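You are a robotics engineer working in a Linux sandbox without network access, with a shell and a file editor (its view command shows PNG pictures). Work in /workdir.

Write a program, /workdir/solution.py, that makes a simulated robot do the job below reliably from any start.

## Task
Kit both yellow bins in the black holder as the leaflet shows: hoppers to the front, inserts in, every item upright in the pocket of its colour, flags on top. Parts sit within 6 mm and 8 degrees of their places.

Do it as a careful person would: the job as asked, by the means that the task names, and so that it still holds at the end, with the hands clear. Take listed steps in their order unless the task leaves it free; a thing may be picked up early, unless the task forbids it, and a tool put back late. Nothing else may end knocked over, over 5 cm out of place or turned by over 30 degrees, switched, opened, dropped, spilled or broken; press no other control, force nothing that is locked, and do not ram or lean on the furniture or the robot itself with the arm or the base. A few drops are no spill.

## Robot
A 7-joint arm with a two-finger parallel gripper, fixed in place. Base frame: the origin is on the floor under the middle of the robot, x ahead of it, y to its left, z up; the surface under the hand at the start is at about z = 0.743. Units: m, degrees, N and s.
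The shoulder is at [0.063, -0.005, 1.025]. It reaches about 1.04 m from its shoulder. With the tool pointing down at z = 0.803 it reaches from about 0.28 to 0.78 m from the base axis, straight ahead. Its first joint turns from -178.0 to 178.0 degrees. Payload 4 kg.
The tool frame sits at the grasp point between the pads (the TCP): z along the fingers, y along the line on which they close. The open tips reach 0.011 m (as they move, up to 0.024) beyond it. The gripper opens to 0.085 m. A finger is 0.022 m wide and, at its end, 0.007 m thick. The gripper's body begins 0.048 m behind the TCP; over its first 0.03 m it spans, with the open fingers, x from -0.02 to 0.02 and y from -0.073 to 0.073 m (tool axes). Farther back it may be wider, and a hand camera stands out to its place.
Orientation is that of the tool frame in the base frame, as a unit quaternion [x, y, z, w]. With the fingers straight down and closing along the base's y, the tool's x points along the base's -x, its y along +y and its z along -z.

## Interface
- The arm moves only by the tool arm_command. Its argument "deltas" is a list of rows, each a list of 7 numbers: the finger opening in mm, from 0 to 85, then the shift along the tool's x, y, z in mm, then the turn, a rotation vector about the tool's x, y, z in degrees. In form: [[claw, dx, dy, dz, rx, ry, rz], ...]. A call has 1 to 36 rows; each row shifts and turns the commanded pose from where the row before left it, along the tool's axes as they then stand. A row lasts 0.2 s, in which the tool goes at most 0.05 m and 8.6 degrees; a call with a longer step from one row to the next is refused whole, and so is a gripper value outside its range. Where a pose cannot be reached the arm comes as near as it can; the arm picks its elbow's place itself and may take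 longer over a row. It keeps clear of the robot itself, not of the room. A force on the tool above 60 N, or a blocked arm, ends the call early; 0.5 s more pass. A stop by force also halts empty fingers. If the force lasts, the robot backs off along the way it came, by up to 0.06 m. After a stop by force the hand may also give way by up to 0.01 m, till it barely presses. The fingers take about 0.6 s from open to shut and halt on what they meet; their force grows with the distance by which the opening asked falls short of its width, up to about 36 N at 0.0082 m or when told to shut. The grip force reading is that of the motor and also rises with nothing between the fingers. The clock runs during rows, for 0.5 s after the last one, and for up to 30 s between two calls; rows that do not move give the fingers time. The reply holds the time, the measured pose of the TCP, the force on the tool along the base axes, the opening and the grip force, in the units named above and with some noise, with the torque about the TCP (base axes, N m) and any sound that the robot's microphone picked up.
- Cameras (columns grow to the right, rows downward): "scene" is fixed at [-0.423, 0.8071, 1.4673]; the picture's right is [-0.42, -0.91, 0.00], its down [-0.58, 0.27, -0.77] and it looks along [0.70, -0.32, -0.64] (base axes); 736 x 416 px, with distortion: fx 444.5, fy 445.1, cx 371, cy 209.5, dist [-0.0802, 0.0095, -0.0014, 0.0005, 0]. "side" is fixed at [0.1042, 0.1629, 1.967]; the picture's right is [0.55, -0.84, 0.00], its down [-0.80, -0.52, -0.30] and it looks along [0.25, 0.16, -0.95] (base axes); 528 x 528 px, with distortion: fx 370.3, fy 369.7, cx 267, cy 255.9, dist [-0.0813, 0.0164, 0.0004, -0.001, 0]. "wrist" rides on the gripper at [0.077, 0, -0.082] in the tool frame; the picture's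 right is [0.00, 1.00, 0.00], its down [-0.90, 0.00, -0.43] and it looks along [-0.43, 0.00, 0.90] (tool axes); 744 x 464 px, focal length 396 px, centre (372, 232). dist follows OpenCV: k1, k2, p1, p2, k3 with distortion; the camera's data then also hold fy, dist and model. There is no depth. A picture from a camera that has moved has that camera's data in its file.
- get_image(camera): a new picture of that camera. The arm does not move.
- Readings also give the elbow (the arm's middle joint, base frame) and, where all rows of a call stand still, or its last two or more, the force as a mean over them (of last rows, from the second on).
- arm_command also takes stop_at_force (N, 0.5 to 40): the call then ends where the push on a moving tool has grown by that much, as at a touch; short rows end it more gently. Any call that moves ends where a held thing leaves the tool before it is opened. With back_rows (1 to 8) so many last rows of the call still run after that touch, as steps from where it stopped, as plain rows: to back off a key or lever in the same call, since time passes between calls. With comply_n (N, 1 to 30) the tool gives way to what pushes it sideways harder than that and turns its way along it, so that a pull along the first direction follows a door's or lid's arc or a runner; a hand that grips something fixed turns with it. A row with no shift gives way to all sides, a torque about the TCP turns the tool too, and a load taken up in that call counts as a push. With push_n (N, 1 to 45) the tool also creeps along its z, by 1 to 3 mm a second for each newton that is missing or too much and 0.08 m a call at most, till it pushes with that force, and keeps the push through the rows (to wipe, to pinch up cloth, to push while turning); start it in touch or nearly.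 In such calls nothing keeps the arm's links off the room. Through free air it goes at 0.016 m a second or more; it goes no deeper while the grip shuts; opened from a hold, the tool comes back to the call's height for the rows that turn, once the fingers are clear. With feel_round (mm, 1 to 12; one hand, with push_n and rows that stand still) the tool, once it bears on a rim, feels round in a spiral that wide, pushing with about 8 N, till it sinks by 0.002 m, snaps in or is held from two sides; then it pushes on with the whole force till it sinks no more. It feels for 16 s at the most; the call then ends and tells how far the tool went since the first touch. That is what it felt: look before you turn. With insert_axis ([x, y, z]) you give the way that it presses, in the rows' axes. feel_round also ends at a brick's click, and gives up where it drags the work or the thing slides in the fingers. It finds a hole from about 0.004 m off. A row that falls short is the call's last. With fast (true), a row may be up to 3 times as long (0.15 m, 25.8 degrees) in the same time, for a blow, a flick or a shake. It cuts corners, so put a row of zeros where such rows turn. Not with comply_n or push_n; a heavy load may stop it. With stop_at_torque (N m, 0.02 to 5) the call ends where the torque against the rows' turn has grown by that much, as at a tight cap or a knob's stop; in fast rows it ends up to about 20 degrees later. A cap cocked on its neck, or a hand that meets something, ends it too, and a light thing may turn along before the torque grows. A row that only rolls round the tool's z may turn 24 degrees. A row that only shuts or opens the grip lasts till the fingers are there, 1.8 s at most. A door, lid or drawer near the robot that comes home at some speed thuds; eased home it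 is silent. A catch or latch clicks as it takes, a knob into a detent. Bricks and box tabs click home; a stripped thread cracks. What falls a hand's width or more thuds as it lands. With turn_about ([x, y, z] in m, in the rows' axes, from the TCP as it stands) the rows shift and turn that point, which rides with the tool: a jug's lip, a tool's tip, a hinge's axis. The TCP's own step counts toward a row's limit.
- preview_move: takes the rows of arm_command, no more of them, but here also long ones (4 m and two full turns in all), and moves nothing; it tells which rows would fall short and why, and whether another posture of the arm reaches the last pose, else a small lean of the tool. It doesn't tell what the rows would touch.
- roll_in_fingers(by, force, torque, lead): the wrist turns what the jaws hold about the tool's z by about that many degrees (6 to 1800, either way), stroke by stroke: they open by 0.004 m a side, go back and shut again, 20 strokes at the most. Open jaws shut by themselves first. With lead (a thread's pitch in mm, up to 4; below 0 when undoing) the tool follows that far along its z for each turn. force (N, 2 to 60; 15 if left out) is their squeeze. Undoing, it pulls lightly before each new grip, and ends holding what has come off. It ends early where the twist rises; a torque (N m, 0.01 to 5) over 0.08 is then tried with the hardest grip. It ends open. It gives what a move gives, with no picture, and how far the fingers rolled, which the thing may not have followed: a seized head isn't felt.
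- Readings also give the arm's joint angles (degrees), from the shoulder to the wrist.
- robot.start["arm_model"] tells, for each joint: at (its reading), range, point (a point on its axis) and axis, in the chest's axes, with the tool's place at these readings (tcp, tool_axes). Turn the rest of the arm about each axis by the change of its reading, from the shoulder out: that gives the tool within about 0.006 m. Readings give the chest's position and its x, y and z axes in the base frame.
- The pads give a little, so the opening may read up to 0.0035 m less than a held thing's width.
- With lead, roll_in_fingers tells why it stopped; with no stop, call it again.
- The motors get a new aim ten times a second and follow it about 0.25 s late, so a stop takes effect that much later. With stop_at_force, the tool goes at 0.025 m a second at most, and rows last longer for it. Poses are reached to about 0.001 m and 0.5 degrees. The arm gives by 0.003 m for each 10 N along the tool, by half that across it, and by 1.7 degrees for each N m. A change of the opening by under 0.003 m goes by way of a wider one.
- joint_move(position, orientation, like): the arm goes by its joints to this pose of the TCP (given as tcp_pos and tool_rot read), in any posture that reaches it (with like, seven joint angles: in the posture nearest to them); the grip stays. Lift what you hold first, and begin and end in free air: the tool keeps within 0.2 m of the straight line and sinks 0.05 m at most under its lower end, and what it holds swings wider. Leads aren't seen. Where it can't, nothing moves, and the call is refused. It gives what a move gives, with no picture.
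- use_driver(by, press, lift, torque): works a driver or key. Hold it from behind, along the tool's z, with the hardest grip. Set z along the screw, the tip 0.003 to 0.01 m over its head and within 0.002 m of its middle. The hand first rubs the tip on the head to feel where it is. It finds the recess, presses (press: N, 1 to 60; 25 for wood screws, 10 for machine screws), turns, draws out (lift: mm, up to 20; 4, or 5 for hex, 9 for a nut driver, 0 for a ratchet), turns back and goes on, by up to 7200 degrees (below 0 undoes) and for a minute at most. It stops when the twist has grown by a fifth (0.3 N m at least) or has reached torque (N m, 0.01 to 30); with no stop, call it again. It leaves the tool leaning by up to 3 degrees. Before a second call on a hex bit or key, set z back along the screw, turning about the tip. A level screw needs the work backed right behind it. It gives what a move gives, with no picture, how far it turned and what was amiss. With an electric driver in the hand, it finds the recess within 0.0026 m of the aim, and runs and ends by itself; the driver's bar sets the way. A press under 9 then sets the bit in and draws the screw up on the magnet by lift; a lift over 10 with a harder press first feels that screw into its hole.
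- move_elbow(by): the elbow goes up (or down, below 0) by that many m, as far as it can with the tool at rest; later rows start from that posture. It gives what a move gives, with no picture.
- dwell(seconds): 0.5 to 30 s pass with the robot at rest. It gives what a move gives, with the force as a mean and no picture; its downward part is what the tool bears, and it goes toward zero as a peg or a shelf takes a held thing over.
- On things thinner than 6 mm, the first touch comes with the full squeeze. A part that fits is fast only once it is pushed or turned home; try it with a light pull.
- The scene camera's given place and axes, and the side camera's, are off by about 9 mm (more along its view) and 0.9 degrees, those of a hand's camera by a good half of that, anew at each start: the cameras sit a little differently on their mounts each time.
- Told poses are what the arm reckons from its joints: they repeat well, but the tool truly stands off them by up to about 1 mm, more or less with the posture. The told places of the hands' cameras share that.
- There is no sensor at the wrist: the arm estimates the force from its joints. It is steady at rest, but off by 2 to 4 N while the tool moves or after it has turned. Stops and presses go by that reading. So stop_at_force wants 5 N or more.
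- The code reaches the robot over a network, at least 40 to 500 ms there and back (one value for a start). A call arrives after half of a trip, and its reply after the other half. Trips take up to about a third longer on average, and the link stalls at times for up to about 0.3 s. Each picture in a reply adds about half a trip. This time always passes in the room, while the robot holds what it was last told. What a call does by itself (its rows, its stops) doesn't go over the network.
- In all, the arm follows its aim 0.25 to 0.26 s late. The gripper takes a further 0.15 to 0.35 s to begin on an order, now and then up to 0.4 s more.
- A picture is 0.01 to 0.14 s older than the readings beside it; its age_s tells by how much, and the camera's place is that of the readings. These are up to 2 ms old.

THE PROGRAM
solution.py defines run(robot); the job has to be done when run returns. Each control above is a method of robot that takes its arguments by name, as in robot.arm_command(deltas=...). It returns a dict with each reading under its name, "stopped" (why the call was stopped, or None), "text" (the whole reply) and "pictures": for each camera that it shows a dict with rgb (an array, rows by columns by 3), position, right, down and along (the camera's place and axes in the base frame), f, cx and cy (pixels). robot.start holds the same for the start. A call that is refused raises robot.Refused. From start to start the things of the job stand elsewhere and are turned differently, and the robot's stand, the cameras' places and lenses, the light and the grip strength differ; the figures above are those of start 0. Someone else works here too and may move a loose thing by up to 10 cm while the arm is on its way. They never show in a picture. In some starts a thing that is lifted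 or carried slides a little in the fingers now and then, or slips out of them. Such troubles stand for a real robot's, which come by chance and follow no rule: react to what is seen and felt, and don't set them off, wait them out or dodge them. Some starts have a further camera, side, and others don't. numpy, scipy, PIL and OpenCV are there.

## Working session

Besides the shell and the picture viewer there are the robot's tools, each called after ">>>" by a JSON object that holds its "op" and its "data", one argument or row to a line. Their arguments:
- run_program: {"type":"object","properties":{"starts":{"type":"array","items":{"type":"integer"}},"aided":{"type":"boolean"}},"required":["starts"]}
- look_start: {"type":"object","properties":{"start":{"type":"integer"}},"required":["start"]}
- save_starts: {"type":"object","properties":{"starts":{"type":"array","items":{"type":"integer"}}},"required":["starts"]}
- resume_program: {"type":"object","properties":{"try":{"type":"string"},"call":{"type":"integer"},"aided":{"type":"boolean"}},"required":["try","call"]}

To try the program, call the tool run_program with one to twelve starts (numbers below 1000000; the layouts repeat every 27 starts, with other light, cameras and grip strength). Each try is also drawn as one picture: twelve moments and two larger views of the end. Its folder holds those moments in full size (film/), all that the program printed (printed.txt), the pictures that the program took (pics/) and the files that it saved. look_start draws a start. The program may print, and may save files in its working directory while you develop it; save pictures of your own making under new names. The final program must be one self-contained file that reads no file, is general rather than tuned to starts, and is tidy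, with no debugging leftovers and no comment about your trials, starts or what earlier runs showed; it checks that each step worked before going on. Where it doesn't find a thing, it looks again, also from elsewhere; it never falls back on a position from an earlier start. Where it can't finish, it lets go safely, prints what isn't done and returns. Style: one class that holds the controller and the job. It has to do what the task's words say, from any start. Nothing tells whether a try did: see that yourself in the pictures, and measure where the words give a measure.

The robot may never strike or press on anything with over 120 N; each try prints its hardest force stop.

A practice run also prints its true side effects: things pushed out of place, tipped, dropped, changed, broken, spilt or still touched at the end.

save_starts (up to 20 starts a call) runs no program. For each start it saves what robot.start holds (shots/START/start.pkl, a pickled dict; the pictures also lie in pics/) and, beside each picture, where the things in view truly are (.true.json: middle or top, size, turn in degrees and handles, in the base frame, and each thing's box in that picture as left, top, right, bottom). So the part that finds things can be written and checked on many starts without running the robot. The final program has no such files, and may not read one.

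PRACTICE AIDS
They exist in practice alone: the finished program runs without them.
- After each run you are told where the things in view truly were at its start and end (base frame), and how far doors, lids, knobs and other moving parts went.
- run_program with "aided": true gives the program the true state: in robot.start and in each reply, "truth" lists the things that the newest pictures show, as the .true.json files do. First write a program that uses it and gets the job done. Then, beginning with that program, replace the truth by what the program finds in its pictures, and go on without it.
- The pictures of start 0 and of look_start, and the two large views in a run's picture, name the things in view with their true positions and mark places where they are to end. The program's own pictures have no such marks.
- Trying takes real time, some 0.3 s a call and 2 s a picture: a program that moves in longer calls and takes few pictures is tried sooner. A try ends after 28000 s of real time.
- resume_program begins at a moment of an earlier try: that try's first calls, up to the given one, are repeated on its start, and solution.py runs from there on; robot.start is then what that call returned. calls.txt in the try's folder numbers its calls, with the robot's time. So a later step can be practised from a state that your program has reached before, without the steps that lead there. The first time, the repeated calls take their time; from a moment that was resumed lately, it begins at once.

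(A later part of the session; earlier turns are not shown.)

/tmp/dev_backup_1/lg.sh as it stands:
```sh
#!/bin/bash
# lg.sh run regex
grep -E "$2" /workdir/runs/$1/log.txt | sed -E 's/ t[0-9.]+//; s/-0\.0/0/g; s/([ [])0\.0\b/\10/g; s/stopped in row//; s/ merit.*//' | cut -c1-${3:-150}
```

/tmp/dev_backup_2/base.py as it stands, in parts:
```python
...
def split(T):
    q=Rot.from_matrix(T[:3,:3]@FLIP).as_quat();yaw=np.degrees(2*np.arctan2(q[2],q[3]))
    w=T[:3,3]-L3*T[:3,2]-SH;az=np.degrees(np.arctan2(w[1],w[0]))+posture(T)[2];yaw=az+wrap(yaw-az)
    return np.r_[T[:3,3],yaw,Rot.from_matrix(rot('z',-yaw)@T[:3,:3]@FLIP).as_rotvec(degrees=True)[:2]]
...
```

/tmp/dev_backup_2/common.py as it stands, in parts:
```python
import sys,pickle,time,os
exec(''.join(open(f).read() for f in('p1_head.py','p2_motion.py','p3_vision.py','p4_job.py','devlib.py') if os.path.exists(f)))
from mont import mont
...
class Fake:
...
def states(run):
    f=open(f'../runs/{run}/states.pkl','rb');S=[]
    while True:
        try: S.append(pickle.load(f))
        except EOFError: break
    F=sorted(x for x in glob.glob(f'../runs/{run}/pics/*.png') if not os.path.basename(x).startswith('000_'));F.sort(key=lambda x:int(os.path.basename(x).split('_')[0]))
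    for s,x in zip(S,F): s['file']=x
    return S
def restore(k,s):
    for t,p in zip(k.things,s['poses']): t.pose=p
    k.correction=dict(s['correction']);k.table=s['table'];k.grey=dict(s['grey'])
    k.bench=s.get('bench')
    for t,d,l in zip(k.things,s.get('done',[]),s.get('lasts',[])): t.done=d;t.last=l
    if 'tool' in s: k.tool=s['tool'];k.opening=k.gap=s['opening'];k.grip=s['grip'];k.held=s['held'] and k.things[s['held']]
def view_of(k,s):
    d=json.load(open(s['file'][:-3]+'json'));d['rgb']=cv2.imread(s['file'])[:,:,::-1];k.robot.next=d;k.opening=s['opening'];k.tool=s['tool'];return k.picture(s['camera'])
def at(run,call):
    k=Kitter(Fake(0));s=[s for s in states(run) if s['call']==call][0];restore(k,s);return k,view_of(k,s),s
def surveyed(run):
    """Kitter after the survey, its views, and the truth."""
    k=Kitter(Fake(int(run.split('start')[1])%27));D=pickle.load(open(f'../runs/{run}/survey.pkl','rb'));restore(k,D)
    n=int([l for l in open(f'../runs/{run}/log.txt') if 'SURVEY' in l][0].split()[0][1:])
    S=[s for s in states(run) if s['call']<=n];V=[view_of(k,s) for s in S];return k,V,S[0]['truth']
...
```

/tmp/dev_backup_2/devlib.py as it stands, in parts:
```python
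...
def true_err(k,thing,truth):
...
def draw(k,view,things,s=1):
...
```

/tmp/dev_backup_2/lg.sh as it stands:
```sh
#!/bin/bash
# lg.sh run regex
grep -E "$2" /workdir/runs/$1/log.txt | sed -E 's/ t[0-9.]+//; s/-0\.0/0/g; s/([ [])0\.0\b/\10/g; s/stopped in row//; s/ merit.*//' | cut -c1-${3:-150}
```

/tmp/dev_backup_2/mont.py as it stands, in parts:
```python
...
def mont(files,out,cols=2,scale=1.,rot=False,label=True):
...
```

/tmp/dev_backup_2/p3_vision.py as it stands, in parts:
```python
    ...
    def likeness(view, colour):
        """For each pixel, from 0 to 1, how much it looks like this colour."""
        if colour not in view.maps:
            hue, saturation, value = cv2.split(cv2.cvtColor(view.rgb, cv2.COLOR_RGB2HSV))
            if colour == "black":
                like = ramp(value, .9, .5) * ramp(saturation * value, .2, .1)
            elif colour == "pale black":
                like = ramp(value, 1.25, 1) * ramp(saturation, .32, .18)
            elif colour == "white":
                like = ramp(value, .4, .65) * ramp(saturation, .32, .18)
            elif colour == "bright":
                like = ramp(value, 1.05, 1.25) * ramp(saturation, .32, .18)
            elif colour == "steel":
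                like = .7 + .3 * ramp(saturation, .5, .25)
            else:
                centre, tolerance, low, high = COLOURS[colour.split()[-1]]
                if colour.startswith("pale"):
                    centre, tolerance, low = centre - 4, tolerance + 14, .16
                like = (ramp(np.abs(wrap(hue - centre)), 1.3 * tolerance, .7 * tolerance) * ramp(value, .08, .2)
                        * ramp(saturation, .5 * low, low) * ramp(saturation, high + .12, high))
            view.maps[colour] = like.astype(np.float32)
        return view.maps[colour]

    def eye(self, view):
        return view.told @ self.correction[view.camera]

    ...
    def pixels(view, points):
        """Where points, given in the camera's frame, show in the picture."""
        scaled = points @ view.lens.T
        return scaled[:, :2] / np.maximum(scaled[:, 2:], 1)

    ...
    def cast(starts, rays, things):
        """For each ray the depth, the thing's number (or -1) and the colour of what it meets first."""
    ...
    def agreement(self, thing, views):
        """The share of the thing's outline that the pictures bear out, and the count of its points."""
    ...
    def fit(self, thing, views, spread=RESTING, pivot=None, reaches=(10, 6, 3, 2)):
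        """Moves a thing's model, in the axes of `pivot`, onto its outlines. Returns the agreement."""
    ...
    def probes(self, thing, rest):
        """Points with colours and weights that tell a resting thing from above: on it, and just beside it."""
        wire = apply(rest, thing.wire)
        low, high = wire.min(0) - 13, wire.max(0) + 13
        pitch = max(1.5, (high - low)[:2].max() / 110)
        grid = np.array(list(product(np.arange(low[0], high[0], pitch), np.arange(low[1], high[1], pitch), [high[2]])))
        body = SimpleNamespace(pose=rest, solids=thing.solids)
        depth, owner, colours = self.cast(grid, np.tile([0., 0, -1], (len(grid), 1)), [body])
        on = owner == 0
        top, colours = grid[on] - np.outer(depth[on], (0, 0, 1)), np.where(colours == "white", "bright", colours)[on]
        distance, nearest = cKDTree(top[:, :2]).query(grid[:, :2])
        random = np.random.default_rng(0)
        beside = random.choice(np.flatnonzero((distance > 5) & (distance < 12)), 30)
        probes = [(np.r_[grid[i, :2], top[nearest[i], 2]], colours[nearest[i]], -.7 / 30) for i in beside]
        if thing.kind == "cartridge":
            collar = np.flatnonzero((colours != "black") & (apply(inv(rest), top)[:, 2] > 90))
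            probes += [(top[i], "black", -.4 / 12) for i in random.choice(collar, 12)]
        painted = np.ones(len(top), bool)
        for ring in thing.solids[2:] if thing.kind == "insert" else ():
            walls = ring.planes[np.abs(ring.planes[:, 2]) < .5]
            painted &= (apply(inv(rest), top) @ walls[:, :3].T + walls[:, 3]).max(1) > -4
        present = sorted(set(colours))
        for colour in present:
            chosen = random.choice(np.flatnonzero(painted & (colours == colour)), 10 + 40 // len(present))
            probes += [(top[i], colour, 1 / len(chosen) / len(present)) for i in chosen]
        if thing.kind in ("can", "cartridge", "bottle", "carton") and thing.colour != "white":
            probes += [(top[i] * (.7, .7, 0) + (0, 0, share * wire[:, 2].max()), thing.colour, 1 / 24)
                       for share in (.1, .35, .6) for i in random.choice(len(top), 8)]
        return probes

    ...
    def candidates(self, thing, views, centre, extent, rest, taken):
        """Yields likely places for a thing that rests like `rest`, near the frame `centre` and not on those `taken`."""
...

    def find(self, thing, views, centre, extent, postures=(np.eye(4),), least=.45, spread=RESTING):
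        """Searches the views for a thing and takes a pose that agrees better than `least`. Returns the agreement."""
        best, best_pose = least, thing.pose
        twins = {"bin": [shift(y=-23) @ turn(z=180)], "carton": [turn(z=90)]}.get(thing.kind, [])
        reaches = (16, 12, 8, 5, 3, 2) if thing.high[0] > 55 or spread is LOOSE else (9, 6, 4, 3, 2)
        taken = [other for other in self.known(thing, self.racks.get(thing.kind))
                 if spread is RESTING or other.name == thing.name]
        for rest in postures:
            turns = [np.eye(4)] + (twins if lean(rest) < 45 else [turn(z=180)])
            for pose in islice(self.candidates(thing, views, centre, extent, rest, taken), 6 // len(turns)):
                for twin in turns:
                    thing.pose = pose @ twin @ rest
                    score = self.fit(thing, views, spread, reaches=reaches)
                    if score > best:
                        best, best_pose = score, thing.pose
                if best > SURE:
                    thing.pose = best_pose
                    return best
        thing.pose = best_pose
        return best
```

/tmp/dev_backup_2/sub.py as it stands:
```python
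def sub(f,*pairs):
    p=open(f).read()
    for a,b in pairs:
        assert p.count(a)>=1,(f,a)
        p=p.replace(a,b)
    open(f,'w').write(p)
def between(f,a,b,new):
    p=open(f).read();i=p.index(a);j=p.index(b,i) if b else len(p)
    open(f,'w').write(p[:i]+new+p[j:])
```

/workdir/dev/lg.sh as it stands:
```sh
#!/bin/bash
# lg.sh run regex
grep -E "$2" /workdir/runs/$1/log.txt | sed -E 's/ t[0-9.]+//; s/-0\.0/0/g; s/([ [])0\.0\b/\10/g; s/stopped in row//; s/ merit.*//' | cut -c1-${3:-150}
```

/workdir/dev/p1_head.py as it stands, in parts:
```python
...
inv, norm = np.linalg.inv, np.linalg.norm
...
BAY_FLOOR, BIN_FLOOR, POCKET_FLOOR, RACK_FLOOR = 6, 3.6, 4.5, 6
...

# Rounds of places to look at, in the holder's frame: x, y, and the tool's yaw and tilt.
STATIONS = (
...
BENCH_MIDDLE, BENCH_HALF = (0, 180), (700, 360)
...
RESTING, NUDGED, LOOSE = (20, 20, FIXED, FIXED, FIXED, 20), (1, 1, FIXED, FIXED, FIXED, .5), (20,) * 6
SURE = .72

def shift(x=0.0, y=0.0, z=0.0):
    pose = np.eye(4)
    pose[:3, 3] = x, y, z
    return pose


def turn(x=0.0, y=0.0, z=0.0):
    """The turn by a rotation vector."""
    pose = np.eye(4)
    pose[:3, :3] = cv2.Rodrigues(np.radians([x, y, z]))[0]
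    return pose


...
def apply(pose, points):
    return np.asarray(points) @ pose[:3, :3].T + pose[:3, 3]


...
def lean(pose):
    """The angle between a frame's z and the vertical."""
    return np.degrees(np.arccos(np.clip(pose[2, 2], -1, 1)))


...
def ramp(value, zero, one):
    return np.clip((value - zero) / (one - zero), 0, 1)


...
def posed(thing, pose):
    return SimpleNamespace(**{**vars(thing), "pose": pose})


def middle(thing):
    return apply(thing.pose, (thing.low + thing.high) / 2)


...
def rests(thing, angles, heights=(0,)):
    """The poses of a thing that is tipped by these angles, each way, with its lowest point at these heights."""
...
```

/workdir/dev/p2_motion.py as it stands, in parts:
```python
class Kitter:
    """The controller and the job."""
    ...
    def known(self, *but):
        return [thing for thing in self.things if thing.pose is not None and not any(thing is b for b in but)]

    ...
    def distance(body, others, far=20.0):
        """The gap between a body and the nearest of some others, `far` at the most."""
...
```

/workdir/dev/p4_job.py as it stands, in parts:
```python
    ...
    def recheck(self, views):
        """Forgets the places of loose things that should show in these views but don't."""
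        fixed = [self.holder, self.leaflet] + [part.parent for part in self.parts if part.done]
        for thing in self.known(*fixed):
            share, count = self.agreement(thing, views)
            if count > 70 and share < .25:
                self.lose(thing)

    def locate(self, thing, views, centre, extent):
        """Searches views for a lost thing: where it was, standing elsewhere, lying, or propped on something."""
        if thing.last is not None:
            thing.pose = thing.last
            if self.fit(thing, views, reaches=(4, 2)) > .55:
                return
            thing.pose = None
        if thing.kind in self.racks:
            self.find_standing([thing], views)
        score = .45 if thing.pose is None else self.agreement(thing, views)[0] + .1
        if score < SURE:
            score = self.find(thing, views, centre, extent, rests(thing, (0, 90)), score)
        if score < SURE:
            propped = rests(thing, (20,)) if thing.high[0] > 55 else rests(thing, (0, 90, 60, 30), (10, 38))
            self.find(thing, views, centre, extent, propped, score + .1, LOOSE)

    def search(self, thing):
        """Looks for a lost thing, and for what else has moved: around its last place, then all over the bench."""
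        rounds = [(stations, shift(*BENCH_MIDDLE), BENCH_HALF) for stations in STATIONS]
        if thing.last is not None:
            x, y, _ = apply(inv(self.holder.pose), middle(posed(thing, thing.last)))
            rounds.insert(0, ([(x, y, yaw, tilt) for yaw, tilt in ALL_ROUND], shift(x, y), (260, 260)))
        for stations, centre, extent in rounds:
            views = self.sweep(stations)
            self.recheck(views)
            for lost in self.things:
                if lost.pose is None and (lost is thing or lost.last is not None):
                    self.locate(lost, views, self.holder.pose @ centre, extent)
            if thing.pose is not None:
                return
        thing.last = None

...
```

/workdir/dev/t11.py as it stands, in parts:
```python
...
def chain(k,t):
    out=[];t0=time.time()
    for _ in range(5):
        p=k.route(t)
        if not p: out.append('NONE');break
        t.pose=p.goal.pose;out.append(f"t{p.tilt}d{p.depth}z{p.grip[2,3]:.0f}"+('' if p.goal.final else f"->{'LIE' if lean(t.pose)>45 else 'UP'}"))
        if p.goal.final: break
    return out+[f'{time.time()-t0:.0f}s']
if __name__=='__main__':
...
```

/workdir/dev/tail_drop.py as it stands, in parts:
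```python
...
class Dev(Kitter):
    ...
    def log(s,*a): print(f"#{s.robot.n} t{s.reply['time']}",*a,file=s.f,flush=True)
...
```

```bash
cd /workdir/dev; ./lg.sh 017_start5 "blue can" 150 | grep -v SAY | sed -n '6,32p'; echo; ./lg.sh 017_start5 "green flag" 150 | sed -n '6,22p'
```

```text
#360 INJECT blue can l
#362 LOSE read blue can [60.5 20.3 162.5 0 11.8 0]
#363 SLIP blue can None tool [ 390.  320. 1019.] [('chain spray can', [0.271, 0.397, 0.76], 90), ('threadlocker bottle', [0.749, 076, 0.753], 90)]
#373 fit locate blue can 0.04 moved [3.6 3.5 -0.7 1.3 0 6.3] err [106.4 -67.6 206.5 0 11.8 90.0]
#373 find blue can 0.85 [0.9 -1.8 -0.7 0 90.0 90.0]
#373 PICK blue can tilt 70 at [20. -0.] w 39 depth 2.5 z 31 lean 90 final False
#376 fit confirm blue can 0.88 moved [0 0 0.3 0.3 0.2 0] err [1.4 -1.7 -0.7 0 90.0 90.0]
#378 fit confirm blue can 0.83 moved [-0.1 0.2 0.6 0.1 0.1 0] err [1.7 -2.2 -0.7 0 90.0 90.0]
#380 fit confirm blue can 0.64 moved [0 0.1 -0.5 0 0 0] err [1.3 -1.8 -0.7 0 90.0 90.0]
#386 fit aim blue can 0.91 moved [-0.3 -0.4 0.2 -0.9 0.8 0] err [-0.4 0.2 1.1 0 1.1 178.0]
#388 fit aim blue can 0.91 moved [-0.1 -0.1 -0.1 -0.1 0.2 0.1] err [-0.4 -0.6 1.3 0 0.1 179.0]
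#394 fit put blue can 0.27 moved [0 -1.0 0 0 0 0] err [0.5 -0.1 -0.5 0 0 180.0]
#394 LOSE put blue can [0.5 -0.1 -0.5 0 0 180.0]
#403 fit locate blue can 0.46 moved [1.0 -0.5 0 0 0 2.1] err [-0.2 0.6 -0.5 0 0 180.0]
#403 find blue can 0.47 [-0.1 0.6 -0.5 0 0 180.0]
#403 find blue can 0.57 [-0.1 0.6 -0.5 0 0 180.0]
#403 PICK blue can tilt 0 at [0. 0.] w 39 depth 0 z 117 lean 0 final True
#406 fit confirm blue can 0.32 moved [-1.4 -0.2 0 0 0 -0.1] err [-0.5 -0.7 -0.5 0 0 180.0]
#406 LOSE confirm blue can [-0.1 0.6 -0.5 0 0 180.0]
#416 fit locate blue can 0.47 moved [-0.2 -0.1 0 0 0 -2.5] err [-0.1 0.4 -0.5 0 0 180.0]
#416 find blue can 0.47 [-0.2 0.6 -0.5 0 0 180.0]
#416 find blue can 0.57 [-0.2 0.6 -0.5 0 0 180.0]
#416 PICK blue can tilt 0 at [0. 0.] w 39 depth 0 z 117 lean 0 final True
#419 fit confirm blue can 0.24 moved [-7.0 1.2 0 0 0 -0.2] err [-3.8 -5.6 -0.5 0 0 180.0]
#419 LOSE confirm blue can [-0.2 0.6 -0.5 0 0 180.0]
#429 fit locate blue can 0.45 moved [0.1 -0.1 0 0 0 -2.7] err [-0.1 0.6 -0.5 0 0 180.0]
#429 find blue can 0.46 [-0.1 0.7 -0.5 0 0 180.0]

#884 INJECT green flag l
#886 LOSE read green flag 
#887 SLIP green flag None tool [384. 497. 949.] [('chain spray can', [0.454, 0.333, 0.818], 180), ('floor anchor', [0.514, 027, 0.75], 87)]
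#887 SAY green flag: slipped out of the fingers
#897 fit locate green flag 0 moved [0 0 0 0 0 0] err 
#897 find green flag 0.54 
#897 find green flag 0.64 
#897 find green flag 0.74 
#897 PICK green flag tilt 0 at [0. 0.] w 6 depth 0 z 50 lean 0 final True
#900 fit confirm green flag 0.28 moved [0.4 -1.2 0 0 0 0.1] err 
#900 LOSE confirm green flag 
#900 SAY green flag: not where it was
#910 fit locate green flag 0.53 moved [-0.2 -0.2 0 0 0 0] err 
#910 find green flag 0.54 
#910 find green flag 0.67 
#910 find green flag 0.78 
#910 PICK green flag tilt 0 at [-0.  0.] w 44 depth 0 z 52 lean 7 final True
```

```bash
cd /workdir/dev; cat > t13.py <<'E'
from common import *
for run in sys.argv[1:]:
    S=states(run);T={}
    for s in S[-4:]:
        for t in s['truth'] or []: T[t['name'],tuple(np.round(t['centre'],2))]=t['tilt']
    print(run,[(k[0],v) for k,v in T.items() if v>3])
E
python3 t13.py 016_start7 016_start10 017_start{5,12,9,10}; ./lg.sh 017_start12 "PICK green carton|PICK red cart"; ./lg.sh 017_start9 "PICK black carton|PICK orange"; ./lg.sh 017_start10 "PICK brown|PICK orange"; ./lg.sh 016_start7 "PICK green c"; ./lg.sh 016_start10 "PICK pink"
```

```text
016_start7 [('sensor carton', 180)]
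016_start10 [('floor anchor', 86)]
017_start5 [('chain spray can', 180), ('floor anchor', 87)]
017_start12 [('sensor carton', 180), ('kit flag', 90)]
017_start9 [('fuse carton', 180)]
017_start10 [('safety pin carton', 180), ('floor anchor', 87)]
#143 PICK red cartridge tilt 0 at [0. 0.] w 35 depth 0 z 111 lean 0 final True
#166 PICK red cartridge tilt 90 at [-16.   0.] w 35 depth 7 z 59 lean 90 final False
#195 PICK red cartridge tilt 70 at [-11.   0.] w 35 depth 12 z 31 lean 90 final False
#216 PICK red cartridge tilt 0 at [0. 0.] w 35 depth 0 z 111 lean 0 final True
#257 PICK green carton tilt 0 at [-0. -0.] w 28 depth 0 z 111 lean 0 final True
#280 PICK green carton tilt -90 at [-0. 10.] w 40 depth 12 z 54 lean 90 final False
#300 PICK green carton tilt 70 at [ -0. -11.] w 40 depth 12 z 61 lean 90 final False
#322 PICK green carton tilt 0 at [-0. -0.] w 28 depth 0 z 111 lean 0 final True
#243 PICK black carton tilt 0 at [-0. -0.] w 28 depth 0 z 111 lean 0 final True
#287 PICK black carton tilt -90 at [-0. 10.] w 40 depth 12 z 54 lean 90 final False
#307 PICK black carton tilt -45 at [-0.  9.] w 40 depth 12 z 32 lean 90 final False
#328 PICK black carton tilt 0 at [-0. -0.] w 28 depth 0 z 111 lean 0 final True
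#408 PICK orange can tilt 10 at [-1.  0.] w 39 depth 0 z 118 lean 0 final True
#431 PICK orange can tilt 0 at [0. 0.] w 39 depth 0 z 117 lean 0 final True
#374 PICK orange can tilt 10 at [-1.  0.] w 39 depth 0 z 118 lean 0 final True
#398 PICK orange can tilt 110 at [-11.   0.] w 39 depth 12 z 16 lean 90 final False
#418 PICK orange can tilt 70 at [11. -0.] w 39 depth 12 z 66 lean 90 final False
#439 PICK orange can tilt 0 at [0. 0.] w 39 depth 0 z 117 lean 0 final True
#460 PICK brown carton tilt 0 at [0. 0.] w 28 depth 0 z 111 lean 0 final True
#483 PICK brown carton tilt 45 at [10. -0.] w 28 depth 12 z 68 lean 90 final False
#504 PICK brown carton tilt 0 at [0. 0.] w 28 depth 0 z 111 lean 0 final True
#199 PICK green carton tilt 0 at [-0.  0.] w 40 len 18 lean 0 final False
#249 PICK green carton tilt -60 at [10.  0.] w 28 len 12 lean 90 final False
#279 PICK green carton tilt 0 at [-0. -0.] w 28 len 18 lean 0 final True
#389 PICK pink carton tilt 0 at [0. 0.] w 28 len 18 lean 0 final True
#412 PICK pink carton tilt -20 at [4. 0.] w 28 len 12 lean 90 final True
```

```bash
cd /workdir/dev; cat > t14.py <<'E'
from common import *
# rectified faces of cartons from the pictures of a run
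def face(k,v,t,side,s=3):
    w,d=((20,14),(14,20))[side%2]
    P=t.pose@turn(z=90*side)@shift(-w,-d,118)@turn(x=-90)@np.diag([1/s,1/s,1,1])
    M=inv(k.eye(v))@P;n=M[:3,2];c=apply(M,(w*s,59*s,0));q=(n@c)/norm(c)**2*396
    px=k.pixels(v,apply(M,[(0,0,0),(2*w*s,118*s,0)]))
    if (px<0).any() or (px>(744,464)).any(): q=-1
    return q,cv2.warpPerspective(np.clip(v.rgb*140,0,255).astype(np.uint8)[:,:,::-1],v.lens@M[:3,[0,1,3]],(2*w*s,118*s),flags=cv2.INTER_CUBIC|cv2.WARP_INVERSE_MAP)
if __name__=='__main__':
  rows=[]
  for run,idx,a,b in (('017_start12',4,270,306),('017_start9',5,277,312),('017_start10',10,474,490),('016_start10',11,400,420)):
    k=Kitter(Fake(0));best={}
    for s in states(run):
        if a<=s['call']<=b:
            restore(k,s);t=k.items[idx]
            if t.pose is None: t.pose=[x for x in states(run) if x['call']>s['call'] and x['poses'][9+idx] is not None][0]['poses'][9+idx]
            v=view_of(k,s)
            for side in range(4):
                q,im=face(k,v,t,side)
                if q>best.get(side%2,(0,))[0]: best[side%2]=q,im
    rows+=[np.pad(best[i][1],((0,0),(0,8),(0,0))) for i in best];print([round(best[i][0],2) for i in best])
  top=np.hstack(rows)
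  k,V,_=surveyed('017_start9');rows=[]
  for idx in (4,5,10,11):
    for side in range(4):
        q,im=max((face(k,v,k.items[idx],side,2) for v in V),key=lambda x:x[0]);print(round(q,2),end=' ')
        if q>.05: rows.append(np.pad(im,((0,0),(0,8),(0,0))))
  mont([top,np.hstack(rows)],'m.png',1)
E
python3 t14.py; cp m.png m1.png; python3 - <<'E'
import os;os.chdir('/workdir/dev')
from common import *
S={s['call']:s['file'] for s in states('017_start5')}
mont([cv2.imread(S[c])[20:420,170:570] for c in (371,376,378,394,406,353) if c in S],'m.png',3)
E
```

```text
[np.float64(2.28), np.float64(0.27)]
[np.float64(0.28), np.float64(2.22)]
[np.float64(0.97), np.float64(0.18)]
[np.float64(0.21), np.float64(1.87)]
-0.04 0.54 0.28 0.31 -0.02 0.38 0.28 0.26 -0.14 0.21 0.3 0.29 0.4 0.25 -0.14 0.06 
```

View /workdir/dev/m1.png

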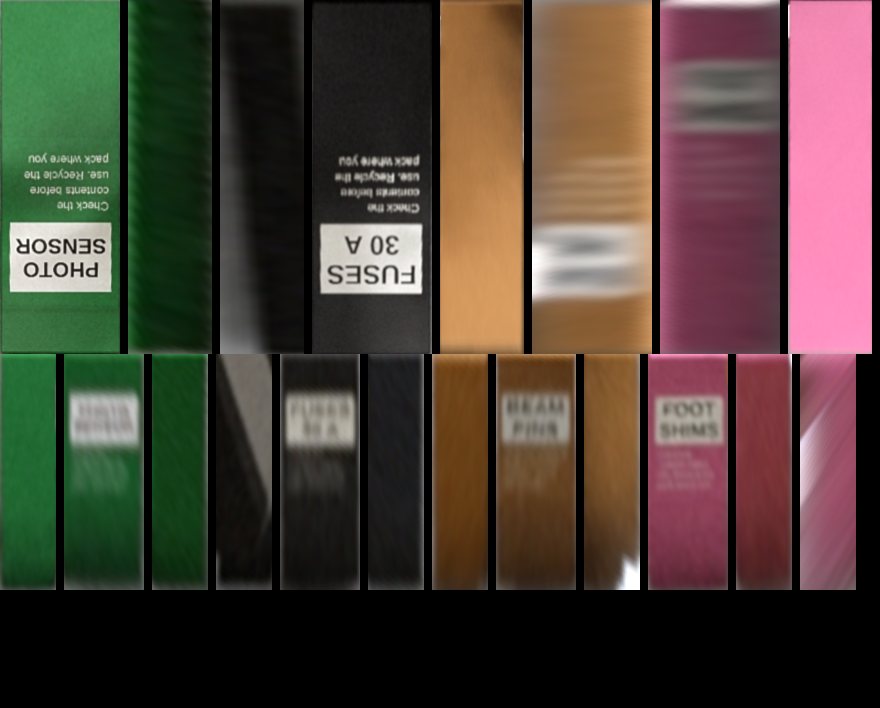

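View /workdir/dev/m.png

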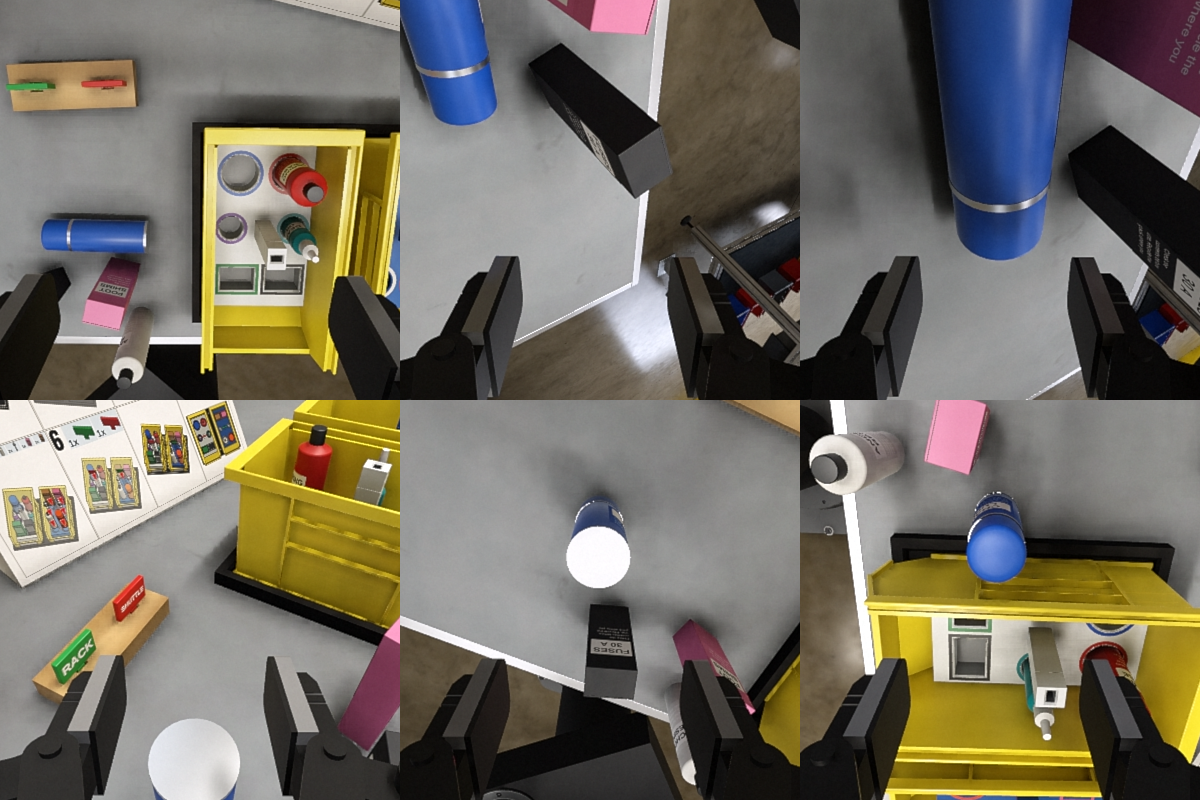

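```bash
cd /workdir/dev; ./lg.sh 017_start10 "anchor" 130 | grep -vE "SAY|LOSE" | sed -n '8,30p'; ./lg.sh 017_start5 "find steel" | tail -3;  python3 - <<'E'
from common import *
k,V,_=surveyed('017_start9');rows=[]
for t in (k.items[3],k.items[9],k.spare):
    A,Z=np.meshgrid(np.radians(np.arange(0,360,1.5)),np.arange(128,0,-.5));P=np.dstack([19.8*np.cos(A),19.8*np.sin(A),Z]);N=P*(1,1,0)/19.8
    best=np.zeros(A.shape);im=np.zeros(A.shape+(3,),np.uint8)
    for v in V:
        M=inv(k.eye(v))@t.pose;c=apply(M,P);q=-((N@M[:3,:3].T)*c).sum(2)/(c**2).sum(2);px=k.pixels(v,c.reshape(-1,3)).reshape(A.shape+(2,)).astype(np.float32)
        q[((px<0)|(px>(744,300))).any(2)]=0
        r=cv2.remap(np.clip(v.rgb*140,0,255).astype(np.uint8)[:,:,::-1],px,None,cv2.INTER_CUBIC);im[q>best]=r[q>best];best=np.maximum(best,q)
    rows.append(im)
S={s['call']:s['file'] for s in states('017_start5')}
F=sorted(glob.glob('../runs/017_start10/v3*.jpg'))
cv2.imwrite('m1.png',np.hstack(rows+[cv2.imread(S[900])[100:356,240:500]]))
E
```

```text
#271 INJECT steel anchor l
#274 SLIP steel anchor None tool [ 406. -322. 1042.] [('floor anchor', [0.451, -0.343, 0.75], 87)]
#284 fit locate steel anchor 0.12 moved [-0.3 -1.4 0.1 -0.7 0 -3.2] err [57.7 -5.5 158.1 0 12.0 0]
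#284 find steel anchor 0.34 [-1.0 36.4 0 0 0 0]
#284 find steel anchor 0.44 [-1.0 36.4 0 0 0 0]
#284 find steel anchor 0.65 [121.0 262.9 24.4 0 5.2 0]
#284 PICK steel anchor tilt 0 at [0. 0.] w 12 depth 0 z 139 lean 5 final True
#287 fit confirm steel anchor 0.55 moved [-2.4 -4.5 0.2 -0.2 0 -2.1] err [116.2 264.2 24.4 0 5.2 0]
#289 fit confirm steel anchor 0.36 moved [-2.0 -1.2 0.2 -0.1 0 -0.8] err [114.7 265.8 24.4 0 5.2 0]
#299 fit locate steel anchor 0.45 moved [-0.7 0.5 0.1 0.6 -0.1 6.8] err [115.9 264.9 24.4 0 5.2 0]
#299 find steel anchor 0.79 [0.1 0.5 0 0 0 0]
#299 PICK steel anchor tilt 0 at [0. 0.] w 12 depth 0 z 139 lean 0 final True
#302 fit confirm steel anchor 0.73 moved [-0.1 -0.7 0 0 0 2.3] err [-0.6 0.2 0 0 0 0]
#304 fit confirm steel anchor 0.8 moved [-0.4 0.4 0 0 0 -1.9] err [-0.5 0.8 0 0 0 0]
#306 fit confirm steel anchor 0.86 moved [0.3 -0.2 0 0 0 -1.3] err [-0.5 0.4 0 0 0 0]
#311 fit aim steel anchor 0.94 moved [0.3 -0.3 -0.2 -0.1 -0.1 0] err [-0.3 0.6 -0.3 0 0.2 0]
#313 fit aim steel anchor 0.89 moved [-1.4 -0.1 0.5 0 0.4 0] err [-1.0 2.0 0.1 0 0.4 0]
#319 fit put steel anchor 0.73 moved [0 0.4 0 0 0 0] err [-0.4 0.9 0.1 0 0 0]
#319 PICK steel anchor tilt 0 at [0. 0.] w 12 depth 0 z 139 lean 0 final True
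#322 fit confirm steel anchor 0.38 moved [1.3 -0.9 0 0 0 0.5] err [-94.0 12.9 61.0 0 0 87.0]
#324 fit confirm steel anchor 0.31 moved [4.6 0.4 0 0 0 0.9] err [-90.2 10.3 61.0 0 0 87.0]
#334 fit locate steel anchor 0.24 moved [-0.4 0.1 0 0 0 0] err [-94.2 13.3 61.0 0 0 87.0]
#334 find steel anchor None 
#612 find steel anchor 0.37 [13.9 1.2 60.5 0 0 87.0]
#612 find steel anchor 0.58 [-195.4 -50.8 -67.5 0 90.0 0]
#612 find steel anchor 0.75 [-200.0 -50.6 -77.7 0 89.1 0]
```

View /workdir/dev/m1.png

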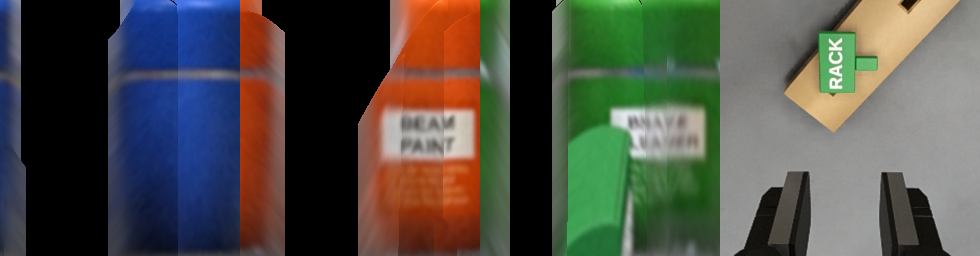

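```bash
cd /workdir/dev; python3 - <<'E'
from common import *
ims=[]
for run,c in (('017_start10',282),('017_start5',610),('016_start10',0)):
    if not c: c=int([l for l in open(f'../runs/{run}/log.txt') if 'locate steel' in l][1].split()[0][1:])-2
    k,v,s=at(run,c);im=cv2.imread(s['file']);val=v.rgb.max(2)
    g=np.clip(val*100,0,255).astype(np.uint8);med=cv2.medianBlur(g,31)/100
    d=cv2.GaussianBlur(np.abs(val-med)/(med+.1),(0,0),1.5)
    sat=cv2.cvtColor(v.rgb,cv2.COLOR_RGB2HSV)[...,1]
    L=ramp(d,.05,.25)*ramp(sat,.5,.25)
    ims.append(np.vstack([im[50:380,170:570],np.dstack([(L*255).astype(np.uint8)]*3)[50:380,170:570]]))
mont(ims,'m.png',3)
E
```

```text
(no output)
```

View /workdir/dev/m.png

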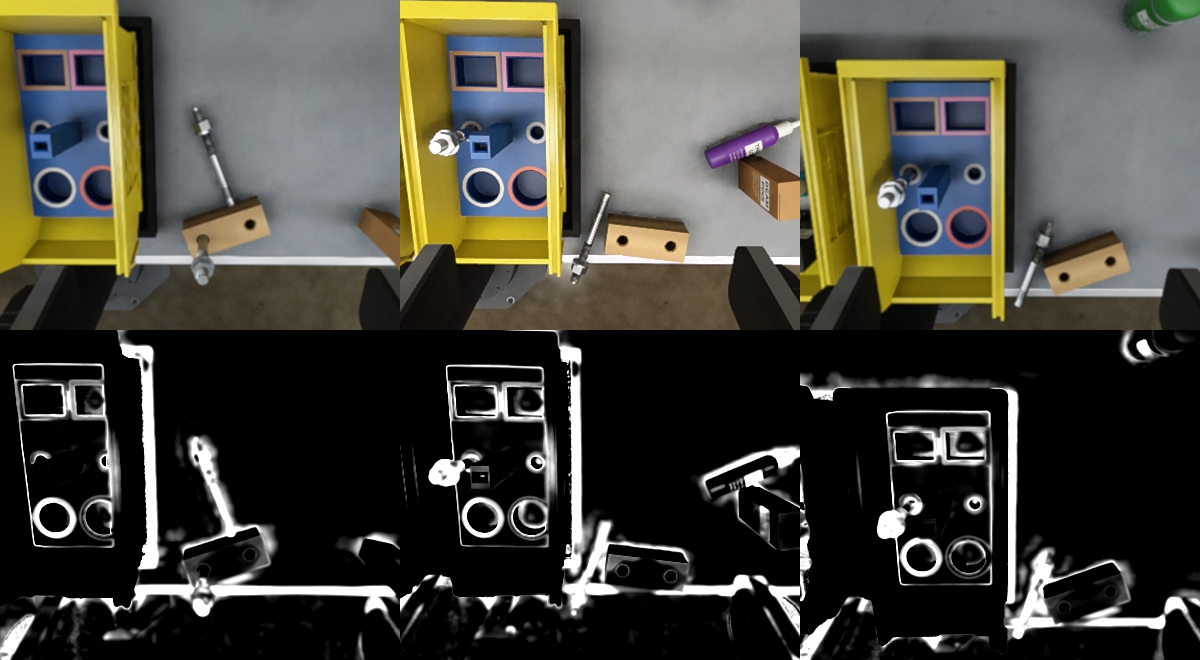

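```bash
cd /workdir/dev; cp -r /workdir/dev /tmp/dev_backup_3; python3 - <<'E'
from sub import *
sub('p3_vision.py',("""            elif colour == "steel":
""","""            elif colour == "glint":
                usual = cv2.medianBlur(np.clip(100 * value, 0, 255).astype(np.uint8), 31) / 100
                like = ramp(cv2.blur(np.abs(value - usual) / (usual + .1), (3, 3)), .05, .25) * ramp(saturation, .6, .3)
            elif colour == "steel":
"""),
("""        top, colours = grid[on] - np.outer(depth[on], (0, 0, 1)), np.where(colours == "white", "bright", colours)[on]
""","""        top = grid[on] - np.outer(depth[on], (0, 0, 1))
        colours = np.array([{"white": "bright", "steel": "glint"}.get(colour, colour) for colour in colours[on]])
"""))
between('p3_vision.py','    def find(self',None,'''    def stable(self, thing):
        """Whether a thing can be where its model is: over the bench, borne by something and sunk into nothing."""
        height = apply(thing.pose, thing.wire)[:, 2].min() - self.table
        gaps = [(self.distance(thing, [other]), other) for other in self.known(thing, self.leaflet)]
        holed = ("insert", thing.kind + " rack") if lean(thing.pose) < 30 else ()
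        sunk = any(gap < -4 and other.kind not in holed and thing.kind != "bin" for gap, other in gaps)
        off = np.abs(apply(inv(self.holder.pose), middle(thing))[:2] - BENCH_MIDDLE) - BENCH_HALF
        return not sunk and height > -3 and min(height, *(gap for gap, _ in gaps)) < 5 and off.max() < 0

    def find(self, thing, views, centre, extent, postures=(np.eye(4),), least=.45, spread=RESTING):
        """Searches the views for a thing and takes a pose that agrees better than `least`. Returns the agreement."""
        best, best_pose = least, thing.pose
        twins = {"bin": [shift(y=-23) @ turn(z=180)], "carton": [turn(z=90)]}.get(thing.kind, [])
        reaches = (16, 12, 8, 5, 3, 2) if thing.high[0] > 55 or spread is LOOSE else (9, 6, 4, 3, 2)
        taken = [other for other in self.known(thing, self.racks.get(thing.kind))
                 if spread is RESTING or other.name == thing.name]
        for rest in postures:
            turns = [np.eye(4)] + (twins if lean(rest) < 45 else [turn(z=180)])
            for pose in islice(self.candidates(thing, views, centre, extent, rest, taken), 8 - 2 * len(turns)):
                for twin in turns:
                    thing.pose = pose @ twin @ rest
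                    score = self.fit(thing, views, spread, reaches=reaches)
                    if score > best and (thing.last is None or self.stable(thing)):
                        best, best_pose = score, thing.pose
                if best > (SURE if thing.last is None else CERTAIN):
                    thing.pose = best_pose
                    return best
        thing.pose = best_pose
        return best

    def tell_ends(self, thing, views):
        """Turns the model of a can or carton end for end if its pale marks show at the other end."""
        def paleness(pose):
            tones = [0]
            for view in views:
                eye, points = self.eye(view), apply(pose, MARKS[thing.kind])
                depth = self.cast(eye[:3, 3], points - eye[:3, 3], self.known() + [view.hand])[0]
                at = self.pixels(view, apply(inv(eye), points[depth > .998])).round().astype(int)
                tones += [view.rgb[v, u].min() for u, v in at if 0 <= v < len(view.rgb) and 0 <= u < len(view.rgb[0])]
            return np.mean(tones)

        thing.pose = max((thing.pose, thing.pose @ shift(z=thing.high[2]) @ turn(y=180)), key=paleness)

''')
between('p4_job.py','    def locate(self','    def search(self','''    def locate(self, thing, views, centre, extent):
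        """Searches views for a lost thing: where it was, standing elsewhere, lying, or propped on something."""
        score, rack = .5, self.racks.get(thing.kind)
        if thing.last is not None:
            thing.pose = thing.last
            score = self.fit(thing, views, reaches=(4, 2)) + .1
            if score < .6 or not self.stable(thing):
                score, thing.pose = .5, None
        if score < CERTAIN and rack and rack.pose is not None:
            score = self.find(thing, views, rack.pose, (60, 15), [shift(z=RACK_FLOOR)], score)
        if score < CERTAIN:
            score = self.find(thing, views, centre, extent, rests(thing, (0, 87 if thing.kind == "anchor" else 90)), score)
        if score < CERTAIN - .1:
            propped = rests(thing, (20,)) if thing.high[0] > 55 else rests(thing, (90, 0, 60, 30), (22, 39, 0))
            self.find(thing, views, centre, extent, propped, score + .1, LOOSE)
        if thing.pose is not None and thing.kind in MARKS:
            self.tell_ends(thing, views)

''')
sub('p1_head.py',("SURE = .72","SURE, CERTAIN = .72, .86"),
("# Rounds of places","""# Points on a can's silver ring and bottom, and on a carton's white labels.
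MARKS = {
    "can": [(r * np.cos(a), r * np.sin(a), z) for r, z in ((20, 91), (12, 0)) for a in np.radians(range(0, 360, 15))],
    "carton": list(product(range(-12, 13, 4), (-14, 14), range(78, 95, 4))),
}

# Rounds of places"""))
E
cat > t15.py <<'E'
# replay of locate events
from common import *
import re
def events(run):
    seen=set()
    for l in open(f'../runs/{run}/log.txt'):
        m=re.match(r'#(\d+) \S+ fit locate (.*?) [0-9.]+ moved',l)
        if m: yield int(m[1]),m[2]
def replay(run,c,name,S):
    k=Kitter(Fake(0));ss=[s for s in S if c-9<=s['call']<=c and s['opening']>80][-4:];restore(k,ss[-1]);V=[view_of(k,s) for s in ss];k.recheck(V)
    t=[t for t in k.things if t.name==name and t.pose is None]
    return k,V,t and t[0],[x for s in ss for x in s['truth'] or []]
if __name__=='__main__':
  for run in sys.argv[1:]:
    S=states(run);cnt={}
    for c,name in events(run):
        cnt[name]=cnt.get(name,0)+1
        if cnt[name]>2 or not re.search(os.environ.get('ONLY','.'),name): continue
        k,V,t,tr=replay(run,c,name,S)
        if not t: continue
        t0=time.time();x,y,_=apply(inv(k.holder.pose),middle(posed(t,t.last)));k.locate(t,V,k.holder.pose@shift(x,y),(260,260))
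        old=[s for s in S if s['call']>c];old=old and old[0]['poses'][[x is t for x in k.things].index(True)]
        print(run[:3]+run[9:],c,name,*(['NONE'] if t.pose is None else [round(k.agreement(t,V)[0],2),str(true_err(k,t,tr) or (middle(t).round(),round(lean(t.pose)))).replace(',','').replace('.0 ',' '),'FLIP' if old is not None and len(old) and old[:3,2]@t.pose[:3,2]<-.5 else '']),f'{time.time()-t0:.0f}s',flush=True)
E
export OMP_NUM_THREADS=1; (python3 t15.py 016_start{5,7,9,10,1} > l1.txt 2>&1 &) ; python3 t15.py 017_start{5,12,9,10}; sleep 20; cat l1.txt
```

```text
0175 107 blue insert 0.92 [-0.2 0.7 0 0.2 0 0.0]  1s
0175 150 purple bottle 0.9 [-0.6 1.3 -0.8 0 90 90.0]  1s
0175 373 blue can 0.82 [0.9 -1.8 -0.7 0 90 90.0] FLIP 2s
0175 403 blue can NONE 14s
0175 516 green carton 0.93 [-0.1 1 -0.5 0 0 0.0]  0s
0175 589 steel anchor 0.84 [-0 0.8 -0.5 0 0 0.0]  3s
0175 612 steel anchor 0.66 [142.4 -185.7 -0.3 0 87 87.0] FLIP 19s
0175 693 pink carton 0.96 [-0.7 0.3 -0.5 -0 0 0.0]  1s
0175 742 purple bottle 0.91 [-0.4 1.4 -0.8 0 90 90.0]  1s
0175 897 green flag 0.9 (array([373. 550. 765.]) 88)  4s
0175 910 green flag 0.88 (array([373. 550. 765.]) 82)  3s
01712 166 red cartridge 0.86 [-0.9 0.3 -0.5 0 90 90.0]  2s
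01712 195 red cartridge 0.9 [0.2 0.1 0.5 0 90 90.0]  0s
01712 280 green carton 0.98 [0.1 -0.1 0.1 -0.5 90 90.0] FLIP 2s
01712 526 red flag 0.94 [0.3 0.9 0.1 0.1 90 90.0]  1s
0179 59 yellow bin 0.68 [0.2 1.8 0.8 -0.1 0 0.0]  56s
0179 163 teal bottle 0.79 [-1.1 0.3 0.5 0 0.5 0.0]  22s
0179 267 black carton NONE 37s
0179 287 black carton NONE 32s
0179 431 orange can 0.94 (array([661. 325. 805.]) 0)  0s
01710 101 white insert 0.94 [-0.4 0.3 0.5 -0.1 0 0.0]  1s
01710 284 steel anchor 0.65 [0.6 2.3 0.1 0 87 87.0]  24s
01710 299 steel anchor 0.78 [-41.9 520.6 -60.9 0 87 0.0]  4s
01710 398 orange can 0.86 (array([776.  97. 760.]) 90)  2s
01710 483 brown carton 0.93 [0.7 1.8 -0 -64.2 90 90.0] FLIP 2s
0165 80 white insert 0.97 [-0.2 0 -0 0.1 0 0.0]  1s
0165 141 purple bottle 0.96 [-0.1 0.7 -0.7 0 74.3 75.0]  2s
0165 204 blue can 0.79 [-0.4 -1.7 -0.7 0 90 90.0]  2s
0165 267 purple bottle 0.86 [-0.1 0.4 -0.8 0 90 90.0]  2s
0165 267 steel anchor 0.75 [0 -1.1 -0.4 0 87 87.0]  17s
0165 300 steel anchor 0.76 [0.2 -1.3 -0.4 0 87 87.0] FLIP 20s
0165 427 red flag 0.9 [-1.2 -0.5 -0.5 0.5 90 90.0]  1s
0167 96 white insert 0.99 [0.1 -1.4 1.2 -0.3 0 0.0]  1s
0167 96 blue can 0.93 [0.1 -1.9 0.7 0 0 0.0]  0s
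0167 199 red cartridge 0.96 [-1.1 -0.6 0.1 0 90 90.0]  1s
0167 229 red cartridge 0.96 [-1.2 -0.7 0.1 0 90 90.0]  0s
0167 229 green carton 0.95 [-1.3 -0.8 0.7 -80.5 90 90.0] FLIP 1s
0167 279 green carton 0.9 [-0.6 -1.2 0.7 0.5 180 180.0] FLIP 0s
0167 379 white cartridge 0.92 [-0.5 -1.6 1.2 0 0 0.0]  0s
0169 146 teal bottle 0.77 [-1.1 0.7 0.1 0 0.5 0.0]  13s
0169 163 teal bottle 0.74 [-1.2 0.5 0.1 0 0.5 0.0]  2s
0169 613 black carton 0.86 [-1.4 0.5 0.7 -68.5 90 90.0] FLIP 2s
0169 685 white cartridge 0.94 [-0.6 0.7 1.8 0 53.1 53.0]  4s
0169 715 green carton NONE 27s
0169 715 white cartridge 0.91 [-1.6 -0.1 1.2 0 0 0.0]  0s
0169 877 green flag 0.85 (array([703. -89. 744.]) 90)  2s
01610 47 yellow bin 0.73 [-0.3 0.4 0.1 0.5 0 0.0]  85s
01610 301 steel anchor 0.87 [0.4 0.6 -0.1 0 0 0.0]  0s
01610 325 steel anchor 0.63 [-41.6 -197.3 0.1 0 87 86.0] FLIP 26s
01610 369 orange can 0.81 (array([779. 111. 760.]) 90)  3s
01610 412 pink carton 0.92 [0.3 0.3 -0.1 29.5 90 90.0]  2s
0161 83 white insert 0.96 [-0.5 -0.4 0.9 0.3 0 0.0]  1s
0161 303 white cartridge 0.92 [-0.7 0.1 0.9 0 0 0.0]  0s
0161 364 brown carton 0.91 [-0.1 -0.4 0.4 0.3 90 90.0]  2s
```

```bash
cd /workdir/dev; cat > t16.py <<'E'
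from t15 import *
ims=[]
for a in sys.argv[1:]:
    run,c,name=a.split(':');k,V,t,tr=replay(run,int(c),name,states(run))
    x,y,_=apply(inv(k.holder.pose),middle(posed(t,t.last)));k.locate(t,V,k.holder.pose@shift(x,y),(260,260))
    print(a,t.pose is not None and (apply(inv(k.holder.pose),middle(t)).round(),round(k.agreement(t,V)[0],2),true_err(k,t,tr)),{(q['name'],tuple(apply(inv(k.holder.pose),np.array(q['centre'])*1000).round().tolist()),q['tilt']) for q in tr if q['tilt']>3})
    ims.append(draw(k,V[2],[t])[30:400,100:640])
mont(ims,'m.png',2)
E
python3 t16.py "017_start5:612:steel anchor" "016_start10:325:steel anchor" "017_start9:267:black carton" "016_start9:715:green carton"
```

```text
017_start5:612:steel anchor (array([ 415., -171.,   10.]), np.float64(0.66), [142.4, -185.7, -0.3, 0.0, 87.0, 87.0]) {('chain spray can', (-406.0, 11.0, 64.0), 180), ('floor anchor', (183.0, -140.0, 10.0), 87), ('threadlocker bottle', (384.0, -8.0, 13.0), 90)}
016_start10:325:steel anchor (array([ 395., -170.,   10.]), np.float64(0.63), [-41.6, -197.3, 0.1, 0.0, 87.0, 86.0]) {('floor anchor', (197.0, -128.0, 10.0), 86)}
017_start9:267:black carton False {('fuse carton', (-253.0, -87.0, 13.0), 90)}
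016_start9:715:green carton False {('fuse carton', (-250.0, -50.0, 19.0), 90)}
```

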